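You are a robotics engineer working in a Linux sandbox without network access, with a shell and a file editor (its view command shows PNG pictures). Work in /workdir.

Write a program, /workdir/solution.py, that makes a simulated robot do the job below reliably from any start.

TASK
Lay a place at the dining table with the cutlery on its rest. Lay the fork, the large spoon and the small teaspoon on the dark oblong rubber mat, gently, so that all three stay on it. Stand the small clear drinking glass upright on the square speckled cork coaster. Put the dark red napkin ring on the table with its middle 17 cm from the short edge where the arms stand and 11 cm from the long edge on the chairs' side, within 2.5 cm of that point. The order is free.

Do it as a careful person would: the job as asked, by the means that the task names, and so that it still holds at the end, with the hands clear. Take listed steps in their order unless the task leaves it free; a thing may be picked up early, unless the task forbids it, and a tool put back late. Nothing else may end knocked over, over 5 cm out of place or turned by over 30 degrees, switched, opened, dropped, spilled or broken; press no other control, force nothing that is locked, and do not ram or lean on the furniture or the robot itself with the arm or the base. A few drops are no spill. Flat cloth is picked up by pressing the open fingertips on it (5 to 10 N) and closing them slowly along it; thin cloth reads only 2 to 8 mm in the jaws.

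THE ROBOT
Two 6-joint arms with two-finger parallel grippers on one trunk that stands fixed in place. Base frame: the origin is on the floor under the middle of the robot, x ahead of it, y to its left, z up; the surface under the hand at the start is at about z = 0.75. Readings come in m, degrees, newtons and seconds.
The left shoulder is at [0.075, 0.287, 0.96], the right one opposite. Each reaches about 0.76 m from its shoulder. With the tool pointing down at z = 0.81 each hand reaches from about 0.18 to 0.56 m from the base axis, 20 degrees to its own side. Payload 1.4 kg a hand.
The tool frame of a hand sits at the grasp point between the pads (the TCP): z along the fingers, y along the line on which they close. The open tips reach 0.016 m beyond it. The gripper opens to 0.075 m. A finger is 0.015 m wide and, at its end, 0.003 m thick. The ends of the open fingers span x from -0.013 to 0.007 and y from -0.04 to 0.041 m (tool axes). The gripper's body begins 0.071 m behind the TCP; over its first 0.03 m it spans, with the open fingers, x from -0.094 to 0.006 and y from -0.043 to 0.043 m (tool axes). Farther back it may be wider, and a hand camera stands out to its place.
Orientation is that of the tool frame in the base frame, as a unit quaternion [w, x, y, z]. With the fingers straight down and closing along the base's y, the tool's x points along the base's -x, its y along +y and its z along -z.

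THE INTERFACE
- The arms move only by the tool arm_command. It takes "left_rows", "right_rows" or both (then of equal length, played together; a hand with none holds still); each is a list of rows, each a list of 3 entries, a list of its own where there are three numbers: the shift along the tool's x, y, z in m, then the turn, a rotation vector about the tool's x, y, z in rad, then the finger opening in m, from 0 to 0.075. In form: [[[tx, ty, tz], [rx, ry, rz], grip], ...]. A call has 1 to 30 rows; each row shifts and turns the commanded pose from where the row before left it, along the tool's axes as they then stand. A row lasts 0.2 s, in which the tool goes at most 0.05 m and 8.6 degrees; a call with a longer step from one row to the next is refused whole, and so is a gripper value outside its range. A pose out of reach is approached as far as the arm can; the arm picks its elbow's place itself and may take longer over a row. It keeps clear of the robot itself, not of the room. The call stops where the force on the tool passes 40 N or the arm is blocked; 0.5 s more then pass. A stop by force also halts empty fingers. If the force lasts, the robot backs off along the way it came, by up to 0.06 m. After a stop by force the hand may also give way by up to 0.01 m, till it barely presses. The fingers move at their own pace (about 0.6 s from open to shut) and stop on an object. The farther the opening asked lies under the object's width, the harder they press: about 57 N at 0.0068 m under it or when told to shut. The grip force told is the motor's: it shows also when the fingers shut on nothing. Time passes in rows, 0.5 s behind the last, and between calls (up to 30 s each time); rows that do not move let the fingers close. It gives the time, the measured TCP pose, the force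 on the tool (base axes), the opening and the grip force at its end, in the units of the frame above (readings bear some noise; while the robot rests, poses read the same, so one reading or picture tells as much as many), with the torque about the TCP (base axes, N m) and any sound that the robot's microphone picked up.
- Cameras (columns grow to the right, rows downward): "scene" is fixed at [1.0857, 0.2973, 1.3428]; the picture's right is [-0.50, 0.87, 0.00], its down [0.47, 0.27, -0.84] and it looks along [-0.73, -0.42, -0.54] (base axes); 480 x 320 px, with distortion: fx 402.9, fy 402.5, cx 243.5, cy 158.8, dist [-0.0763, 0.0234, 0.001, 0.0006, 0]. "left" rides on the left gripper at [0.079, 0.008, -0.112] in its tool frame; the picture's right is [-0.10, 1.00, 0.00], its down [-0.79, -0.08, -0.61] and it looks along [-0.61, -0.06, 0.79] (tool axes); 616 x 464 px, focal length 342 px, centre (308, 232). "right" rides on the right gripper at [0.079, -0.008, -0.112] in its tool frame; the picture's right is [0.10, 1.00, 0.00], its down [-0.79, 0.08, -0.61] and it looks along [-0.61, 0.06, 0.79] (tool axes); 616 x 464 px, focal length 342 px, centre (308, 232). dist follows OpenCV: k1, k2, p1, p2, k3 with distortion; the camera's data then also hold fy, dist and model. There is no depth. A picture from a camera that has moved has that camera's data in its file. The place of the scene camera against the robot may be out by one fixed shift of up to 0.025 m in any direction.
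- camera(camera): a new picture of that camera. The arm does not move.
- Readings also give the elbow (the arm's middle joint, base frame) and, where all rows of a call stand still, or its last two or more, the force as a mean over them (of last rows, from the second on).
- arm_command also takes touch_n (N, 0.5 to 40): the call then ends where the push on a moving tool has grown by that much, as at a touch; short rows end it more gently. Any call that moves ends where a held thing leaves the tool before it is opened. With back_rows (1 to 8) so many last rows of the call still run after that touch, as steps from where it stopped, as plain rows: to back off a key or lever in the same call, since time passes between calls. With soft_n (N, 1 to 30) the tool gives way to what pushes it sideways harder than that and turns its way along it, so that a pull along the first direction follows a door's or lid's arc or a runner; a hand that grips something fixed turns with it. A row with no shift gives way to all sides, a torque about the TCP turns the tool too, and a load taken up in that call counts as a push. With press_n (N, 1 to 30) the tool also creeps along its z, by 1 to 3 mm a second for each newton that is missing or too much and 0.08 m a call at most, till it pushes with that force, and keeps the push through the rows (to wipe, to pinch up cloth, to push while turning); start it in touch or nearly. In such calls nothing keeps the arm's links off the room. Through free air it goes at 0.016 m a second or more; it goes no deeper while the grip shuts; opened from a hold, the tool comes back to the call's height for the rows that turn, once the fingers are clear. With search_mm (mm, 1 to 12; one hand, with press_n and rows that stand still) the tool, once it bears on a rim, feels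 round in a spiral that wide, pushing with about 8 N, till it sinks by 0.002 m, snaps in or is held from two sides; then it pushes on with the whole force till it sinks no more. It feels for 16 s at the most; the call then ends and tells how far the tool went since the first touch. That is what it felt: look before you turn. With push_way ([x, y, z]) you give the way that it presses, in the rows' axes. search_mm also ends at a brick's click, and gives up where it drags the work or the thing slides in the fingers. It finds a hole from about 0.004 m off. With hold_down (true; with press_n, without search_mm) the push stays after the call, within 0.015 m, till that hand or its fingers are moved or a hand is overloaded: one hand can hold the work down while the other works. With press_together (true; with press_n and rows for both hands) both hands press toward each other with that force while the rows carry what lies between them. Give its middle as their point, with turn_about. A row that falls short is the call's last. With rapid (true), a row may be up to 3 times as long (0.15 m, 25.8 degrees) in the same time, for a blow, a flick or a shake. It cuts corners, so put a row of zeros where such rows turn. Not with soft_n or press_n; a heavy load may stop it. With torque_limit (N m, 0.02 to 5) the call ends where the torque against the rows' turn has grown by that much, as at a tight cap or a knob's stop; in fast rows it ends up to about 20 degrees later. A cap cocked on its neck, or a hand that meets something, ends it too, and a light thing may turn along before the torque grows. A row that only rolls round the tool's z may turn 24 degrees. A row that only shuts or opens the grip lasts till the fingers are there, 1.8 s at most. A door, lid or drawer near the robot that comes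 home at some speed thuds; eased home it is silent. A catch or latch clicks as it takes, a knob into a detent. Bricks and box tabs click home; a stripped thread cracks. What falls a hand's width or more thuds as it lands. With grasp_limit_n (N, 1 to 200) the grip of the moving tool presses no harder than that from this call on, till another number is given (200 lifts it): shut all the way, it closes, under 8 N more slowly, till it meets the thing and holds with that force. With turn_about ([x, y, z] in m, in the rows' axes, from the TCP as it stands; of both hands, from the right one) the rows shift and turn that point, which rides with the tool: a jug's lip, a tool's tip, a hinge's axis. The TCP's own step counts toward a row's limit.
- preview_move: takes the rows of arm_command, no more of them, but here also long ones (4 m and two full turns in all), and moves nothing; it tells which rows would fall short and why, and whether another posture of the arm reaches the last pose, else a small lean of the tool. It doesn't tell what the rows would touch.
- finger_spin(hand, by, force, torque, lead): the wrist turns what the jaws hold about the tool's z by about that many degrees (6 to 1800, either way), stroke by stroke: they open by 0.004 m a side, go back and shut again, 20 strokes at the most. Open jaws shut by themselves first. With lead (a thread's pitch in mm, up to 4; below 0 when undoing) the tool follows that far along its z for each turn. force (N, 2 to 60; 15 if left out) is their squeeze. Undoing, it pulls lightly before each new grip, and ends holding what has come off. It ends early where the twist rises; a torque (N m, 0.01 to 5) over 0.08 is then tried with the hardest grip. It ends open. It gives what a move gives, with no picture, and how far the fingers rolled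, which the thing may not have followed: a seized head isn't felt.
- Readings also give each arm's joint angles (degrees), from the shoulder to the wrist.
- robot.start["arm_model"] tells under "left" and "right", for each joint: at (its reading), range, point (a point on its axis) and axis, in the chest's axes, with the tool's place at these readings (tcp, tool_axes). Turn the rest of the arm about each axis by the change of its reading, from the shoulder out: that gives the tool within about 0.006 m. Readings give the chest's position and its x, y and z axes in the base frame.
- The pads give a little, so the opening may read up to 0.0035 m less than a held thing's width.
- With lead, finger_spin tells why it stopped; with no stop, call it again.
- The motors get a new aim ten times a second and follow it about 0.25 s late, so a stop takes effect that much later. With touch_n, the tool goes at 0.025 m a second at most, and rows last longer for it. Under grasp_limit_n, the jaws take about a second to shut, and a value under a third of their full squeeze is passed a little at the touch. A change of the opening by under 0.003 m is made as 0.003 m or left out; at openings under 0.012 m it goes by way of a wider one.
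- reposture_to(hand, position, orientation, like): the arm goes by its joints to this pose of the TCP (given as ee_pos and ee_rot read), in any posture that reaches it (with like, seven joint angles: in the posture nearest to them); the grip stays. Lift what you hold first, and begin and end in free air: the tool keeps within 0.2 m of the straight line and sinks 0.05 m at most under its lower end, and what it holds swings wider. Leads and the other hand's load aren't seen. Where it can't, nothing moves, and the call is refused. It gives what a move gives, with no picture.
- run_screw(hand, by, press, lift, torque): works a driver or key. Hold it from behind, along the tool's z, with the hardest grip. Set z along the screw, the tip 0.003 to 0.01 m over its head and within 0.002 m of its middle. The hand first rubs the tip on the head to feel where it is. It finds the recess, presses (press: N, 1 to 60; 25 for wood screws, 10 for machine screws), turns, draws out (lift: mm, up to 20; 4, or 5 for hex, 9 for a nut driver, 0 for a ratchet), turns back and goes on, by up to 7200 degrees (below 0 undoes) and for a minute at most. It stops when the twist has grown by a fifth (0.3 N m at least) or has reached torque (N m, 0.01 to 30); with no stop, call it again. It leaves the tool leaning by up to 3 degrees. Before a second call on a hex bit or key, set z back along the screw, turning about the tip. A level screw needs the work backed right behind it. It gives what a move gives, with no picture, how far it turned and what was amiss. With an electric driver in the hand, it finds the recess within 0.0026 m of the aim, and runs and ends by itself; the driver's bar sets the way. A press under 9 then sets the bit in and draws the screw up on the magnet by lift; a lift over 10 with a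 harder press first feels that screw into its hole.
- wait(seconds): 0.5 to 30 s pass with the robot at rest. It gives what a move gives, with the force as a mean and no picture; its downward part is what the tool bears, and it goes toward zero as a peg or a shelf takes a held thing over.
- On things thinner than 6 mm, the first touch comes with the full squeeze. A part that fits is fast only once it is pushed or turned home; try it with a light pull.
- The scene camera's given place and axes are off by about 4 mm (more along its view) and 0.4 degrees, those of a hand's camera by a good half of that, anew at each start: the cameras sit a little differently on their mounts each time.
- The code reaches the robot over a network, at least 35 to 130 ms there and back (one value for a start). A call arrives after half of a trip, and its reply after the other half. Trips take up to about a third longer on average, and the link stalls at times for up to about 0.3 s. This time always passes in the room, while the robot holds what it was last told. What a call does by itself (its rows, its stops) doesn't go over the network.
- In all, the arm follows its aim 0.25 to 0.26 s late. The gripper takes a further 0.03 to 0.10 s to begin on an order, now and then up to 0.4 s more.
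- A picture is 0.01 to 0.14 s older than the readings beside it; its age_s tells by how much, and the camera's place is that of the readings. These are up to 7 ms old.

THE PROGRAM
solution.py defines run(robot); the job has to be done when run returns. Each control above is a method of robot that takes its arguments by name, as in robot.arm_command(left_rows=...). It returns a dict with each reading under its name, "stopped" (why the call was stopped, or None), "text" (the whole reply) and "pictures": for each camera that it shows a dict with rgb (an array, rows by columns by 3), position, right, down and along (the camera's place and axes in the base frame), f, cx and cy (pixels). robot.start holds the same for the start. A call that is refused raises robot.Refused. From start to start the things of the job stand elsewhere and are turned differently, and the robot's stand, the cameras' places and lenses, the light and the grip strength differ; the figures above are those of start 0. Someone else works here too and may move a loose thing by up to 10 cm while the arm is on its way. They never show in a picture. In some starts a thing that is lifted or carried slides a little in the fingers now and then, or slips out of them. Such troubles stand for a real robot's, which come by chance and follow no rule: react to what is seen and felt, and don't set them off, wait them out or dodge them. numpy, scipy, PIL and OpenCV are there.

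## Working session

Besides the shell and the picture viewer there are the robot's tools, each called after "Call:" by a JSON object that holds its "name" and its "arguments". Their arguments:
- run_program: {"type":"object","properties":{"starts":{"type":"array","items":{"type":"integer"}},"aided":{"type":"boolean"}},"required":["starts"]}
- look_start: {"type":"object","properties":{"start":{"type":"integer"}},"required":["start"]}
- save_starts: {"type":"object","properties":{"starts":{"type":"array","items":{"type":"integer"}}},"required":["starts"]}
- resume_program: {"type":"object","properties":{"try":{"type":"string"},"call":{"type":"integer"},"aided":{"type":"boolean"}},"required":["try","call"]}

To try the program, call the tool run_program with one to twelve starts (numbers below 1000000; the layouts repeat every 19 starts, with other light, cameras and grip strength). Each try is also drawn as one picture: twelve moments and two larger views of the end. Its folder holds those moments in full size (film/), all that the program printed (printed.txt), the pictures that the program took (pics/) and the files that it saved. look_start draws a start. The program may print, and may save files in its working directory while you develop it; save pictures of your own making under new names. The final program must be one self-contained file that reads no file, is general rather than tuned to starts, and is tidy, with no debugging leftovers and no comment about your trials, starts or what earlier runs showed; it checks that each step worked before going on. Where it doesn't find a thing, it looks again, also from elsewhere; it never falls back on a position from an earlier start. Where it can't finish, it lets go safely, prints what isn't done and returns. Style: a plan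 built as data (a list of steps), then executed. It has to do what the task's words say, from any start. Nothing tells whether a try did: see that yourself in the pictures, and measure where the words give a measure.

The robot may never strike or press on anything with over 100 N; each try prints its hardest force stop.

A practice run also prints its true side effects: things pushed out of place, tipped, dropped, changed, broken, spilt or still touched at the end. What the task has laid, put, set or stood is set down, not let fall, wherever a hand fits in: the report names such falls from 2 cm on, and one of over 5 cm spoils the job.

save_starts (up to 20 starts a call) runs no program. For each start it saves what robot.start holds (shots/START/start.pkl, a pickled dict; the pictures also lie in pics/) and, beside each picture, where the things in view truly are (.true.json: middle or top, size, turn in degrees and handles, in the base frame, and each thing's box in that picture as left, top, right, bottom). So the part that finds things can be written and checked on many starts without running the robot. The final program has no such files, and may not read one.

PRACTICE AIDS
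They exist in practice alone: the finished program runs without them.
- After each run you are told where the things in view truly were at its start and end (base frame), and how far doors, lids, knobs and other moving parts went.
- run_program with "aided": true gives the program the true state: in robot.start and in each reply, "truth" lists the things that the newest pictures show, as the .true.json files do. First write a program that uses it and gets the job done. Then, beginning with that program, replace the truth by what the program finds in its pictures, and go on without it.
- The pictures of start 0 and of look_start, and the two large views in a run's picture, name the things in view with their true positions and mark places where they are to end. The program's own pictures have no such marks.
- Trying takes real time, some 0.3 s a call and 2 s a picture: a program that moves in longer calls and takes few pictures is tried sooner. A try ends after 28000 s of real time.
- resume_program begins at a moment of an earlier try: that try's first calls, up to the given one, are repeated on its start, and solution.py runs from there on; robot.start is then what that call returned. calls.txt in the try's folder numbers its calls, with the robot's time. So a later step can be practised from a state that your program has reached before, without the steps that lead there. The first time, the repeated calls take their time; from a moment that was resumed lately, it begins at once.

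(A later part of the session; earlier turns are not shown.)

```bash
cd /workdir && ls && wc -l src/* && cat src/g_job.py
```

```text
base_surv.txt
build.py
core.py
dev.py
ed.py
fitbox.py
holds.py
kin0.py
leads.py
mem.py
mont.py
old
pc.py
pics
pics.py
plan.py
rec.py
res.py
resurv.py
runs
shots
solution.py
src
src_v1
src_v2
src_v3
start0
surv.py
t10.py
t11.py
t12.py
t13.py
t14.py
t15.py
t16.py
t17.py
t18.py
t19.py
t2.py
t20.py
t21.py
t22.py
t23.py
t24.py
t25.py
t26.py
t27.py
t28.py
t29.py
t30.py
t31.py
t32.py
t33.py
t34.py
t40.py
t5.py
t8.py
t9.py
tr.py
truth.py
v
x_data.py
x_drop.py
x_sing.py
x_survey.py
x_sync.py
  118 src/a_head.py
   90 src/b_kin.py
  424 src/c_view.py
  165 src/d_table.py
  142 src/e_arm.py
  134 src/f_plan.py
  324 src/g_job.py
 1397 total


# ---------------------------------------------------------------- the steps of the job

@dataclass
class Lay:
    """Lay a piece of cutlery along a base, if possible at spot: toward its own head, and to the base's left."""

    thing: str
    base: str
    spot: tuple

    def __str__(self):
        return f"the {self.thing} on the {self.base}"

    def holds(self, table):
        thing, base = table.things[self.thing], table.things[self.base]
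        return (thing.frame is not None and base.frame is not None
                and base.depth(thing.footprint()).min() > -0.002 and not table.lies_on_another(thing))

    def goals(self, table):
        """The roomiest place on the base for each way round."""
        thing, base = table.things[self.thing], table.things[self.base]
        others = [other for other in table.known() if other.small and other is not thing
                  and base.depth(other.footprint()).max() > -0.02]
        spots = ground_grid((-0.05, -0.04), (0.051, 0.041), 0.002, base.height)[::2].reshape(-1, 3)
        outline = np.vstack([thing.points[::4, :2], thing.corners[::3]]) @ np.eye(2, 3)
        longer, goals = outline + np.sign(outline) * [0.007, 0, 0], []
        for way in (1, -1):
            frames = base.frame @ level(spots, np.arccos(way))
            room = np.min([base.depth(transform(frames, longer)) - 0.002]
                          + [-other.depth(transform(frames, outline)) for other in others], 0).min(-1)
            astray = np.abs(spots[:, :2] * [way, np.sign(base.frame[0, 0])] - self.spot) @ [0.02, 0.7]
            best = np.argmax(np.minimum(room, 0.008) - astray - (room < 0.002) * (0.1 - 20 * room))
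            goals += [frames[best]] * bool(room[best] > -0.004)
        return np.array(goals)


@dataclass
class Stand:
    """Stand a round thing on a base, at spot in the base's own axes."""

    thing: str
    base: str
    spot: tuple
    within: float

    def __str__(self):
        return f"the {self.thing} at its place on the {self.base}"

    def point(self, table):
        base = table.things[self.base]
        return transform(base.frame, np.array([[*self.spot, base.height]]))[0]

    def holds(self, table):
        thing, base = table.things[self.thing], table.things[self.base]
        return (thing.frame is not None and base.frame is not None and thing.frame[2, 2] > 0.95
                and np.linalg.norm((thing.centre - self.point(table))[:2]) < self.within)

    def goals(self, table):
        """The nearest free place, at any yaw."""
        thing = table.things[self.thing]
        shifts = np.vstack([[0, 0, 0], 0.7 * self.within * heading(np.arange(8) * np.pi / 4)])
        points = self.point(table) + shifts
        room = Space(table, (thing, table.things[self.base])).clearance(points[:, None]) - thing.width / 2
        best = np.argmax(np.minimum(room, 0.008))
        return level(points[best], np.radians(np.arange(0, 360, 10)))[:36 * (room[best] > 0.002)]


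PLAN = [
    Lay("fork", "mat", spot=(0.008, 0.032)),
    Lay("spoon", "mat", spot=(0.008, -0.026)),
    Lay("teaspoon", "mat", spot=(-0.02, 0.004)),
    Stand("ring", "table", spot=(0.17, 0.11), within=0.014),
    Stand("glass", "coaster", spot=(0.0, 0.0), within=0.013),
]

# Where each hand looks from (x, y, z, yaw, tilt). The last place is also where it waits.
SURVEY = {
    "left": [(0.25, 0.13, 0.99, -10, 0), (0.43, 0.10, 0.94, -10, 25), (0.54, 0.16, 0.93, -75, 25),
             (0.57, 0.23, 0.93, -45, 25), (0.48, 0.28, 0.93, -30, 12), (0.34, 0.24, 0.93, -45, 25),
             (0.27, 0.29, 0.98, -10, 0)],
    "right": [(0.25, -0.16, 1.00, 0, 0), (0.34, -0.02, 0.93, 45, 20), (0.46, 0.03, 0.93, 10, 25),
              (0.36, -0.04, 0.93, -30, 25), (0.42, -0.20, 0.95, 15, 10), (0.24, -0.29, 0.98, 10, 0)],
}


# How the lookouts change from one survey to the next, so that what was not found is looked for from elsewhere.
VARIATIONS = [(0, 0, 0, 0, 0), (0.015, -0.025, 0.01, 14, 4), (-0.02, 0.025, 0.015, -14, 6)]
MOST_SURVEYS, MOST_MOVES = 8, 12      # in all, and between two surveys


def lookout(x, y, z, yaw, tilt):
    return pose([x, y, z], hand_axes(np.radians(yaw), np.radians(tilt)))


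class Job:
    """Carries out the steps with both arms."""

    def __init__(self, robot):
        self.arms = [Arm(robot, side, lookout(*places[-1])) for side, places in SURVEY.items()]
        self.arms[0].other, self.arms[1].other = self.arms[::-1]
        self.table = Table()
        self.variations = cycle(VARIATIONS)
        self.troubles = (Trouble, robot.Refused)

    # -- moving

    def way(self, arm, end):
        """A path for the hand and what it holds to a pose, clear of everything; None if there is none."""
        points = hand_points(max(arm.grip, arm.opening))
        if arm.thing:
            points = np.vstack([points, transform(arm.hold, arm.thing.body())])
        paths = routes(arm, end, Space(self.table, (arm.thing,)), points, 0.018 if arm.thing else 0.035)
        return next((path for path in islice(paths, 6) if arm.can_follow(path)), None)

    def travel(self, arm, end):
        path = self.way(arm, end)
        if path is None:
            dev("preview", arm.robot.log[-1][2]["text"][:300])  #DEV
            raise Trouble(f"no free way was found for the {arm.side} arm")
        dev("travel", arm.side, len(path), "top %.3f" % path[:, 2, 3].max())  #DEV
        arm.follow(path, 0.018 if arm.thing else 0.026)

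    def park(self, arm):
        if extent(twist_between(arm.tool, arm.rest)) > 0.04:
            self.travel(arm, arm.rest)

    # -- looking

    def survey(self):
        """Look at the table from each hand's lookouts."""
        views_by_arm, variation = [], next(self.variations)
        for arm in self.arms:
            self.park(arm.other)
            views_by_arm.append([])
            for place in SURVEY[arm.side]:
                path = self.way(arm, lookout(*np.add(place, variation)))
                if path is not None:
                    arm.grip = 0.004 if arm.tool[2, 3] > TABLE_Z + 0.13 else arm.grip
                    arm.follow(path, 0.026)
                    views_by_arm[-1].append(arm.look())
        if not all(views_by_arm):
            raise Trouble("a hand cannot get to its lookouts")
        self.table.survey(views_by_arm)
        dev("survey", [len(v) for v in views_by_arm], {t.name: np.round(t.frame[:2, 3] * 1000).astype(int).tolist() for t in self.table.known()})  #DEV

    def find(self, thing, arm, view=None):
        """Look for a thing from where the hand is, then with the other hand's camera. Returns whether it stayed put."""
        before = thing.frame
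        riders = [other for other in self.table.known() if self.table.support(other, other.centre) is thing]
        if not (self.table.locate(thing, [view or arm.look()]) or self.table.locate(thing, [arm.other.look()])):
            raise Trouble(f"the {thing.name} is not to be seen where it was")
        for rider in riders:
            rider.frame = thing.frame @ np.linalg.inv(before) @ rider.frame
        change = twist_between(before, thing.frame)
        return extent(change) < 0.02 and abs(change[:3] @ arm.tool[:3, 1]) < 0.01

    # -- choosing

    def relay_goals(self, thing):
        """A free place on the table within easy reach of both arms."""
        points = ground_grid((0.26, -0.2), (0.5, 0.2), 0.01, TABLE_Z).reshape(-1, 3)
        room = np.minimum(Space(self.table, (thing,)).clearance(points[:, None]),
                          self.table.things["table"].depth(points)) - thing.size / 2
        spans = np.max([np.linalg.norm(points[:, :2] - arm.chain.points[0, :2], axis=1) for arm in self.arms], 0)
        best = np.argmin(spans + 0.3 * shortfall(room, 0.03) + (room < 0.004))
        return level(points[best], np.radians(np.arange(0, 360, 10)))

    def choose(self, step):
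        """The easiest way to go on with a step: its cost, the grasp, the arm, and the goals if it is a relay."""
        thing, goals = self.table.things[step.thing], step.goals(self.table)
        options = [(*best_transfer(arm, self.table, thing, goals)[:2], arm, None) for arm in self.arms]
        if len(goals) and min(option[0] for option in options) > 6:
            relay = self.relay_goals(thing)
            if np.linalg.norm(relay[0, :2, 3] - thing.centre[:2]) > 0.04:
                for arm in self.arms:
                    cost, grasp, _ = best_transfer(arm, self.table, thing, relay)
                    options.append((cost + 4, grasp, arm, relay))
        dev("choose", step.thing, ["%.1f" % o[0] for o in options])  #DEV
        return min(options, key=lambda option: option[0])

    def next_move(self):
        """The first pending step that is easy now, else the easiest: with its grasp, arm and relay goals."""
        best = np.inf, None
        for step in self.pending():
            if best[0] > 4 and all(self.table.things[name].frame is not None for name in (step.thing, step.base)):
                cost, *move = self.choose(step)
                best = (cost, (step, *move)) if cost < best[0] else best
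        return best[1]

    # -- taking and setting down

    def take(self, arm, thing, grasp):
        """Come down to the thing with an eye on it, and grip it."""
        self.park(arm.other)
        grasp, arm.grip = straddle(self.table, thing, grasp)
        flat, relative = isinstance(thing, Cutlery), np.linalg.inv(thing.frame) @ grasp
        self.travel(arm, backed_off(grasp))
        for distance in (0.02, 0.014) if flat else (0.025 + thing.height / 3, 0.018, 0):
            if not self.find(thing, arm):
                raise Trouble(f"the {thing.name} has been moved")
            grasp = thing.frame @ relative
            arm.move_to(backed_off(grasp, distance), 0.016 if distance > 0.015 else 0.005)
            arm.settle(backed_off(grasp, distance))
            dev("near", state(arm, backed_off(grasp, distance)))  #DEV
        if flat:
            arm.touch_down(grasp)
        dev("down", state(arm, grasp))  #DEV
        arm.close_on(thing)
        dev("shut", state(arm, grasp))  #DEV

    def headroom(self, arm):
        """How high the held thing hangs over the table, the mat or the coaster."""
        held = replace(arm.thing, frame=arm.tool @ arm.hold)
        return transform(held.frame, held.body())[:, 2].min() - self.table.support(held, held.centre).top

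    def carry(self, arm, goals):
        """Lift the held thing and bring it over one of the goals. Returns the hand's pose that sets it down there."""
        if self.headroom(arm) < LIFT / 2:
            arm.move_to(shifted(arm.tool, (LIFT - max(0, self.headroom(arm))) * UP), 0.008)
        grasp = arm.thing.in_jaws() @ np.linalg.inv(arm.hold)
        cost, _, end = best_transfer(arm, self.table, arm.thing, goals, grasp[None])
        if not np.isfinite(cost):
            raise Trouble(f"the {arm.thing.name} cannot be set down at its place")
        self.travel(arm, shifted(end, 0.022 * UP))
        return end

    def deliver(self, arm, step):
        """Carry the held thing to its place on the base, wherever that is on arrival."""
        base = self.table.things[step.base]
        for _ in range(3):
            end, before = self.carry(arm, step.goals(self.table)), base.frame
            if not base.closed or self.find(base, arm):
                return base.frame @ np.linalg.inv(before) @ end
        raise Trouble(f"the {base.name} does not stay where it is")

    def set_down(self, arm, end):
        near = shifted(end, 0.01 * UP)
        arm.move_to(near, 0.008)
        arm.settle(near, 0.002)
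        dev("near", state(arm, near))  #DEV
        arm.load = 0.0
        arm.move_to(shifted(end, -0.002 * UP), 0.004)
        dev("down", state(arm, end))  #DEV
        self.let_go(arm)

    def let_go(self, arm):
        """Open the hand, note where its thing is left, and back away."""
        thing, arm.thing, arm.load = arm.thing, None, 0.0
        if thing:
            self.table.put(thing, arm.tool @ arm.hold)
        if not arm.grip:
            arm.set_grip(max(arm.opening, thing.width if thing else 0) + 0.012)
        arm.withdraw(0.1 + (thing.height / 2 if thing else 0))

    def transfer(self, step, grasp, arm, relay):
        """Take the step's thing to its place or to a relay place, and see where it has come to lie."""
        thing, base = self.table.things[step.thing], self.table.things[step.base]
        dev("==", step.thing, arm.side, "relay" if relay is not None else "", "yaw %.0f" % np.degrees(arm.chain.yaw(grasp)), "tilt %.0f" % np.degrees(np.arcsin(-grasp[2, 0])))  #DEV
        try:
            self.take(arm, thing, grasp)
            self.set_down(arm, self.deliver(arm, step) if relay is None else self.carry(arm, relay))
        except self.troubles as trouble:
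            print(f"Trying again: {trouble}.")
            dev("!!", len(arm.robot.log), trouble)  #DEV
            arm.failed.append(grasp)
            self.free_hand(arm)
        else:
            view = arm.look()
            if base.closed and relay is None:
                self.find(base, arm, view)
            self.find(thing, arm, view)
            return
        self.find(thing, arm)

    def free_hand(self, arm):
        """After a trouble: if the hand still holds a thing, set it down at a free place or else right below."""
        if arm.thing and arm.grips(arm.thing):
            try:
                return self.set_down(arm, self.carry(arm, self.relay_goals(arm.thing)))
            except self.troubles:
                if arm.thing and arm.grips(arm.thing):
                    arm.move_to(shifted(arm.tool, -self.headroom(arm) * UP), 0.004)
        self.let_go(arm)

    # -- the whole job

    def pending(self):
        return [step for step in PLAN if not step.holds(self.table)]

    def work(self):
        """Survey the table and go through the plan, again and again, until a survey shows that all of it holds."""
        for _ in range(MOST_SURVEYS):
            try:
                self.survey()
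                if not self.pending():
                    return
                for move in islice(iter(self.next_move, None), MOST_MOVES):
                    self.transfer(*move)
            except self.troubles as trouble:
                print(f"Looking round again: {trouble}.")
                dev("!!!", len(self.arms[0].robot.log), trouble)  #DEV

    def finish(self):
        for arm in self.arms:
            for action in (self.free_hand, self.park):
                with suppress(*self.troubles):
                    action(arm)
        for step in self.pending():
            print(f"Not done: {step}.")


def run(robot):
    robot = Recorder(robot)  #DEV
    job = Job(robot)
    try:  #DEV
        job.work()  #DEV
        job.finish()  #DEV
    finally:  #DEV
        robot.save()  #DEV
    return  #DEV
    job.work()
    job.finish()
```

```bash
cd /workdir && cat src/a_head.py src/b_kin.py src/e_arm.py
```

```text
"""Lay a place: cutlery on the mat, the glass on the coaster, the napkin ring at its spot.

The hands first survey the table. The outlines in these pictures give both the places of the things
and the error of each arm's readings. Then every step of PLAN is done, looked at, and redone if need be.
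"""
from contextlib import suppress
from dataclasses import dataclass, field, replace
from itertools import cycle, islice, product

import cv2
import numpy as np
from scipy import ndimage
from scipy.spatial.transform import Rotation

TABLE_Z = 0.75
UP = np.array([0.0, 0.0, 1.0])
FULL_OPENING = 0.075
LIFT = 0.028                              # how far a thing is lifted before it is carried off
TIP = np.array([0.004, 0.0, 0.016])       # the fingertips in the tool frame


class Trouble(Exception):
    """A move or a check did not come out as it should."""


# ---------------------------------------------------------------- poses (4 x 4, single or stacked)

def turn(rotvec):
    rotvec = np.asarray(rotvec, float)
    return Rotation.from_rotvec(rotvec.reshape(-1, 3)).as_matrix().reshape(rotvec.shape + (3,))


def rotvec(axes):
    return Rotation.from_matrix(axes.reshape(-1, 3, 3)).as_rotvec().reshape(axes.shape[:-1])


def pose(position, axes):
    position = np.asarray(position, float)
    result = np.zeros(np.broadcast_shapes(position.shape[:-1], axes.shape[:-2]) + (4, 4))
    result[..., :3, :3], result[..., :3, 3], result[..., 3, 3] = axes, position, 1
    return result


def level(position, yaw):
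    return pose(position, turn(np.multiply.outer(yaw, UP)))


def hand_axes(yaw, tilt):
    """Fingers down, leaning forward by tilt about their closing line, and turned by yaw."""
    return turn(np.multiply.outer(yaw, UP)) @ turn(np.multiply.outer(np.pi - tilt, [0, 1, 0]))


def shifted(frame, shift):
    return pose(frame[..., :3, 3] + shift, frame[..., :3, :3])


def twisted(frame, twist):
    """The pose shifted by twist[:3] and turned in place by twist[3:], both in base axes."""
    return pose(frame[..., :3, 3] + twist[..., :3], turn(twist[..., 3:]) @ frame[..., :3, :3])


def twist_between(start, end):
    spin = rotvec(end[..., :3, :3] @ np.swapaxes(start[..., :3, :3], -1, -2))
    return np.concatenate([end[..., :3, 3] - start[..., :3, 3], spin], -1)


def transform(frame, points):
    return points @ np.swapaxes(frame[..., :3, :3], -1, -2) + frame[..., None, :3, 3]


def line(start, end, step=0.005):
    """Poses from start to end, at most step apart."""
    twist = twist_between(start, end)
    return twisted(start, np.outer(np.linspace(0, 1, int(extent(twist) / step) + 2), twist))


def extent(twist):
    """The length of a move, with a degree counted as 4 mm."""
    return np.maximum(np.linalg.norm(twist[..., :3], axis=-1), np.linalg.norm(twist[..., 3:], axis=-1) * 0.23)


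def heading(angle):
    return np.stack([np.cos(angle), np.sin(angle), np.zeros_like(angle)], -1)


def wrap(angle, period=2 * np.pi):
    return (angle + period / 2) % period - period / 2


def unit(vectors):
    return vectors / np.maximum(np.linalg.norm(vectors, axis=-1, keepdims=True), 1e-12)


# ---------------------------------------------------------------- the hand's shape

FINGER_SECTIONS = [(0.016, -0.004, 0.003), (-0.005, -0.015, 0.008), (-0.030, -0.038, 0.015),
                   (-0.060, -0.088, 0.025), (-0.082, -0.094, 0.025)]      # tool z, far x, thickness
PALM = [(-0.094, 0.008), (-0.050, 0.050), (-0.105, -0.064)]
WRIST = [(-0.076, -0.012), (-0.032, 0.032), (-0.200, -0.105)]
CAMERA = [(0.066, 0.108), (-0.028, 0.028), (-0.145, -0.103)]


def box_points(spans, count=2):
    return np.stack(np.meshgrid(*[np.linspace(*span, count) for span in spans]), -1).reshape(-1, 3)


def finger_sections(opening):
    """The corners of both fingers' cross-sections in the tool frame: [finger, section, corner, xyz]."""
    return np.array([[[(x, sign * (opening / 2 + y), z) for x in (far, 0.008) for y in (0, thickness)]
                      for z, far, thickness in FINGER_SECTIONS] for sign in (-1, 1)])


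def hand_points(opening):
    """Points all over the hand, in the tool frame."""
    corners = finger_sections(opening)
    rings = np.linspace(corners[:, :-1], corners[:, 1:], 3, endpoint=False)
    fingers = np.linspace(rings[..., :2, :], rings[..., 2:, :], 4).reshape(-1, 3)
    return np.vstack([fingers, box_points(PALM, 5), box_points(WRIST, 3), box_points(CAMERA, 4)])


# ---------------------------------------------------------------- kinematics

class Chain:
    """One arm's joints, and the error between the pose that is read and the true one."""

    ERROR_SPREAD = np.r_[np.radians([0.7, 1, 1, 2, 2, 2]), [0.003] * 3, np.radians([2.5] * 3)]
    LEAST_BEND = np.radians(38)         # with a straighter elbow the arm follows its aim badly

    def __init__(self, start, side):
        model = start["arm_model"][side]
        chest = pose(start["chest position"], np.array(start["chest axes"]).T)
        self.real = [i for i, axis in enumerate(model["axis"]) if any(axis)]
        self.rest = np.radians(model["at"])[self.real]
        self.limits = np.radians(model["range"])[self.real]
        self.points = transform(chest, np.array(model["point"])[self.real])
        self.axes = unit(np.array(model["axis"])[self.real] @ chest[:3, :3].T)
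        self.tool = chest @ pose(model["tcp"], turn(rotvec(np.array(model["tool_axes"]).T)))
        self.error = np.zeros(12)       # joint offsets, then a shift and a turn in the tool's axes

    def forward(self, joints):
        """The tool's pose and its Jacobian."""
        link = np.broadcast_to(np.eye(4), joints.shape[:-1] + (4, 4))
        axes, points = [], []
        for i, (axis, point) in enumerate(zip(self.axes, self.points)):
            axes.append(link[..., :3, :3] @ axis)
            points.append(link[..., :3, :3] @ point + link[..., :3, 3])
            spin = turn(np.multiply.outer(joints[..., i] - self.rest[i], axis))
            link = link @ pose(point - spin @ point, spin)
        tool, axes, points = link @ self.tool, np.stack(axes, -2), np.stack(points, -2)
        jacobian = np.concatenate([np.cross(axes, tool[..., None, :3, 3] - points), axes], -1)
        return tool, np.swapaxes(jacobian, -1, -2)

    def wrist(self, tools):
        """Where the wrist is, seen from the first joint."""
        local = np.linalg.inv(self.tool)[None, :3] @ np.r_[self.points[5], 1]
        return transform(tools, local)[..., 0, :] - self.points[0]

    def guess(self, tools):
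        bearing, resting = (np.arctan2(wrist[..., 1], wrist[..., 0]) for wrist in map(self.wrist, (tools, self.tool)))
        joints = np.zeros(tools.shape[:-2] + (6,)) + np.radians([0, 25, 95, 45, 90, 0])
        joints[..., 0] = self.rest[0] + (bearing - resting) * self.axes[0, 2]
        return joints

    def inverse(self, tools, joints=None, rounds=18):
        """Joint angles for these poses, and how far (rad) they stay from their ends; below 0 if out of reach."""
        joints = self.guess(tools) if joints is None else joints
        scale = np.array([1, 1, 1, 0.2, 0.2, 0.2])
        for _ in range(rounds):
            reached, jacobian = self.forward(joints)
            miss, jacobian = twist_between(reached, tools) * scale, jacobian * scale[:, None]
            if np.abs(miss).max() < 1e-4:
                break
            flipped = np.swapaxes(jacobian, -1, -2)
            step = np.linalg.solve(flipped @ jacobian + 2e-5 * np.eye(6), flipped @ miss[..., None])[..., 0]
            joints = joints + step / np.maximum(1, np.abs(step).max(-1, keepdims=True) / 0.5)
            joints[..., 2] = np.maximum(joints[..., 2], np.radians(20))
        slack = np.minimum(joints - self.limits[:, 0], self.limits[:, 1] - joints).min(-1)
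        slack = np.minimum(slack, 0.4 * (joints[..., 2] - self.LEAST_BEND))
        return joints, np.where(np.abs(miss).max(-1) < 1e-3, slack, -1.0)

    def error_effect(self, joints):
        """The matrix that turns self.error into a twist of the tool."""
        tool, jacobian = self.forward(joints)
        mount = np.zeros_like(jacobian)
        mount[..., :3, :3] = mount[..., 3:, 3:] = tool[..., :3, :3]
        return np.concatenate([jacobian, mount], -1)

    def true_pose(self, read, joints):
        return twisted(read, self.error_effect(joints) @ self.error)

    def solve(self, tools):
        """For true poses: the joint angles that have to be read there, and their slack."""
        joints, slack = self.inverse(tools, rounds=6)
        for rounds in (2, 10):
            joints, slack = self.inverse(twisted(tools, -self.error_effect(joints) @ self.error), joints, rounds)
        return joints, slack

    def yaw(self, tool):
        """The hand's yaw, counted so that the wrist can turn from any one value straight to any other."""
        offset = tool[..., :2, 3] - self.points[0, :2]
        bearing = np.arctan2(offset[..., 1], offset[..., 0])
        return bearing + wrap(np.arctan2(-tool[..., 0, 1], tool[..., 1, 1]) - bearing)


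def read_state(reply, side, chain):
    """The tool's pose and the joint angles in a reply."""
    axes = Rotation.from_quat(np.roll(reply[side + "_ee_rot"], -1)).as_matrix()
    return pose(reply[side + "_ee_pos"], axes), np.radians(reply[side + "_joint angles"])[chain.real]


# ---------------------------------------------------------------- an arm

class Arm:
    """Moves one hand along true poses and takes pictures with its camera."""

    FRICTION = np.radians([0.15, 0.5, 0.42, 0.33, 0.28, 0.33])      # how far each joint trails its aim
    STIFFNESS = np.array([80, 80, 80, 20, 20, 20])                  # N m per rad

    def __init__(self, robot, side, rest):
        self.robot, self.side, self.chain = robot, side, Chain(robot.start, side)
        self.rest, self.other = rest, None  # the pose in which it waits, and the other arm
        self.note(robot.start)
        self.aim, self.grip = self.read, FULL_OPENING
        self.thing = self.hold = None       # what it holds, and the pose of that in the tool frame
        self.load = 0.0                     # the weight that it bears
        self.span = 0.0                     # the opening to which self.hold belongs
        self.failed = []                    # grasps that came to nothing

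    def note(self, reply):
        self.read, self.joints = read_state(reply, self.side, self.chain)
        self.opening = reply[self.side + "_grip_width"]

    @property
    def tool(self):
        return self.chain.true_pose(self.read, self.joints)

    def grips(self, thing):
        return -0.005 < self.opening - thing.width < 0.007

    def rows(self, aims):
        steps = np.linalg.inv(np.concatenate([self.aim[None], aims[:-1]])) @ aims
        return {self.side + "_rows": [[step[:3, 3].tolist(), rotvec(step[:3, :3]).tolist(), self.grip]
                                      for step in steps]}

    def play(self, aims, **options):
        """Send the hand through these poses (as read), and check that it got through with what it holds."""
        aims = np.concatenate([line(start, end, 0.034)[1:] for start, end in zip([self.aim, *aims], aims)])
        for part in np.array_split(aims, (len(aims) + 29) // 30):
            reply = self.robot.arm_command(**self.rows(part), **options)
            self.note(reply)
            self.aim = part[-1]
            stopped = reply["stopped"] or next((key for key in reply if "out of reach" in key), None)
            if stopped:
                dev("STOPPED", len(self.robot.log), reply["text"][-500:].replace("\n", " | "))  #DEV
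                self.come_to_rest()
            if self.thing and not self.grips(self.thing):
                raise Trouble(f"the {self.thing.name} slipped out of the fingers")
            if self.thing and self.thing.taper and self.opening > self.span + 0.001:
                sunk, self.span = (self.opening - self.span) / (2 * self.thing.taper), self.opening
                self.hold = self.hold @ level(-sunk * UP, 0.0)
            if stopped:
                raise Trouble(f"the {self.side} arm was stopped: {stopped}")

    def come_to_rest(self):
        """After a stop the robot's aim is not known: set it to where the hand is."""
        reply = self.robot.wait(seconds=1.0)
        with suppress(self.robot.Refused):
            reply = self.robot.reposture_to(hand=self.side, position=reply[self.side + "_ee_pos"],
                                            orientation=reply[self.side + "_ee_rot"],
                                            like=reply[self.side + "_joint angles"])
        self.note(reply)
        self.aim = self.read

    def against_load(self, joints):
        """The joints' aims that keep the load from pulling them away from these angles."""
        return joints + self.load * self.chain.forward(joints)[1][..., 2, :] / self.STIFFNESS

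    def aims(self, path, step):
        """Aims along a path of true poses: eased in and out, and ahead of each joint by its friction."""
        joints, slack = self.chain.solve(path)
        if slack.min() < -0.1:
            raise Trouble(f"the {self.side} arm does not reach that far")
        steps = np.maximum(extent(twist_between(path[:-1], path[1:])), 0.2 * np.abs(np.diff(joints[:, 2])))
        lengths = np.r_[0, np.cumsum(steps + 1e-9)]
        count = int(lengths[-1] / step) + 3
        paces = np.minimum(np.minimum(np.arange(count), np.arange(count)[::-1]) + 1, 3)
        marks = np.r_[0, np.cumsum(paces)] / paces.sum() * lengths[-1]
        joints = np.array([np.interp(marks, lengths, joint) for joint in joints.T]).T
        lead = self.FRICTION * np.clip(np.diff(joints, axis=0) / 5e-4, -1, 1)
        return self.chain.forward(self.against_load(joints[1:]) + lead)[0]

    def can_follow(self, path):
        """Whether the robot finds this path in reach and clear of its own body."""
        aims = self.aims(path, 0.01)
        aims = aims[np.unique(np.linspace(0, len(aims) - 1, 28).astype(int))]
        return "every row is in reach" in self.robot.preview_move(**self.rows(aims))

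    def follow(self, path, step):
        self.play(self.aims(path, step))

    def move_to(self, target, step):
        self.follow(line(self.tool, target), step)

    def settle(self, target, within=0.0015):
        """Correct the aim, with little force, until the hand rests at this true pose."""
        wanted = self.chain.solve(target)[0]
        sag = self.against_load(wanted) - wanted
        for _ in range(4):
            if extent(twist_between(self.tool, target)) < within:
                return
            reached, aimed = self.chain.inverse(np.array([self.read, self.aim]))[0]
            miss, lead = wanted - reached, aimed - reached - sag
            push = np.sign(miss) * np.clip(lead * np.sign(miss), self.FRICTION, 4 * self.FRICTION)
            self.play(self.chain.forward((wanted + sag + np.where(np.abs(miss) > 1e-3, push, lead))[None])[0])
        if extent(twist_between(self.tool, target)) > 0.012:
            raise Trouble(f"something is in the way of the {self.side} hand")

    def touch_down(self, target):
        """Lower the hand to this pose and on, until what lies below holds it up."""
        for depth in (0.005, 0.009, 0.013):
            self.move_to(shifted(target, -depth * UP), 0.005)
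            if self.tool[2, 3] > target[2, 3] - depth + 0.003:
                return

    def set_grip(self, opening, **options):
        self.grip = float(min(FULL_OPENING, opening))
        self.play(np.array([self.aim] * 2), **options)

    def close_on(self, thing):
        """Grip a thing that lies between the jaws."""
        self.set_grip(0, grasp_limit_n=thing.squeeze)
        if not self.grips(thing):
            raise Trouble(f"the {thing.name} was not gripped")
        self.thing, self.span, self.load = thing, self.opening, thing.weight
        self.hold = np.linalg.inv(self.tool) @ thing.in_jaws()
        self.hold[1, 3] = 0     # the jaws have centred it

    def withdraw(self, height):
        """Back the hand away from the table to this height, as far as that is in reach."""
        rise = TABLE_Z + height - self.tool[2, 3]
        path = line(self.tool, backed_off(self.tool, max(0, rise)))
        slack = self.chain.solve(path)[1]
        path = path[np.cumsum(slack < np.clip(slack[0] - 0.02, -0.09, -0.02)) == 0]
        if len(path) > 2:
            self.follow(path, 0.012)

    def look(self):
        self.note(self.robot.wait(seconds=0.5))
        picture = self.robot.camera(camera=self.side)["pictures"][self.side]
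        return View(picture, self.chain, self.read, self.joints, self.opening)
```

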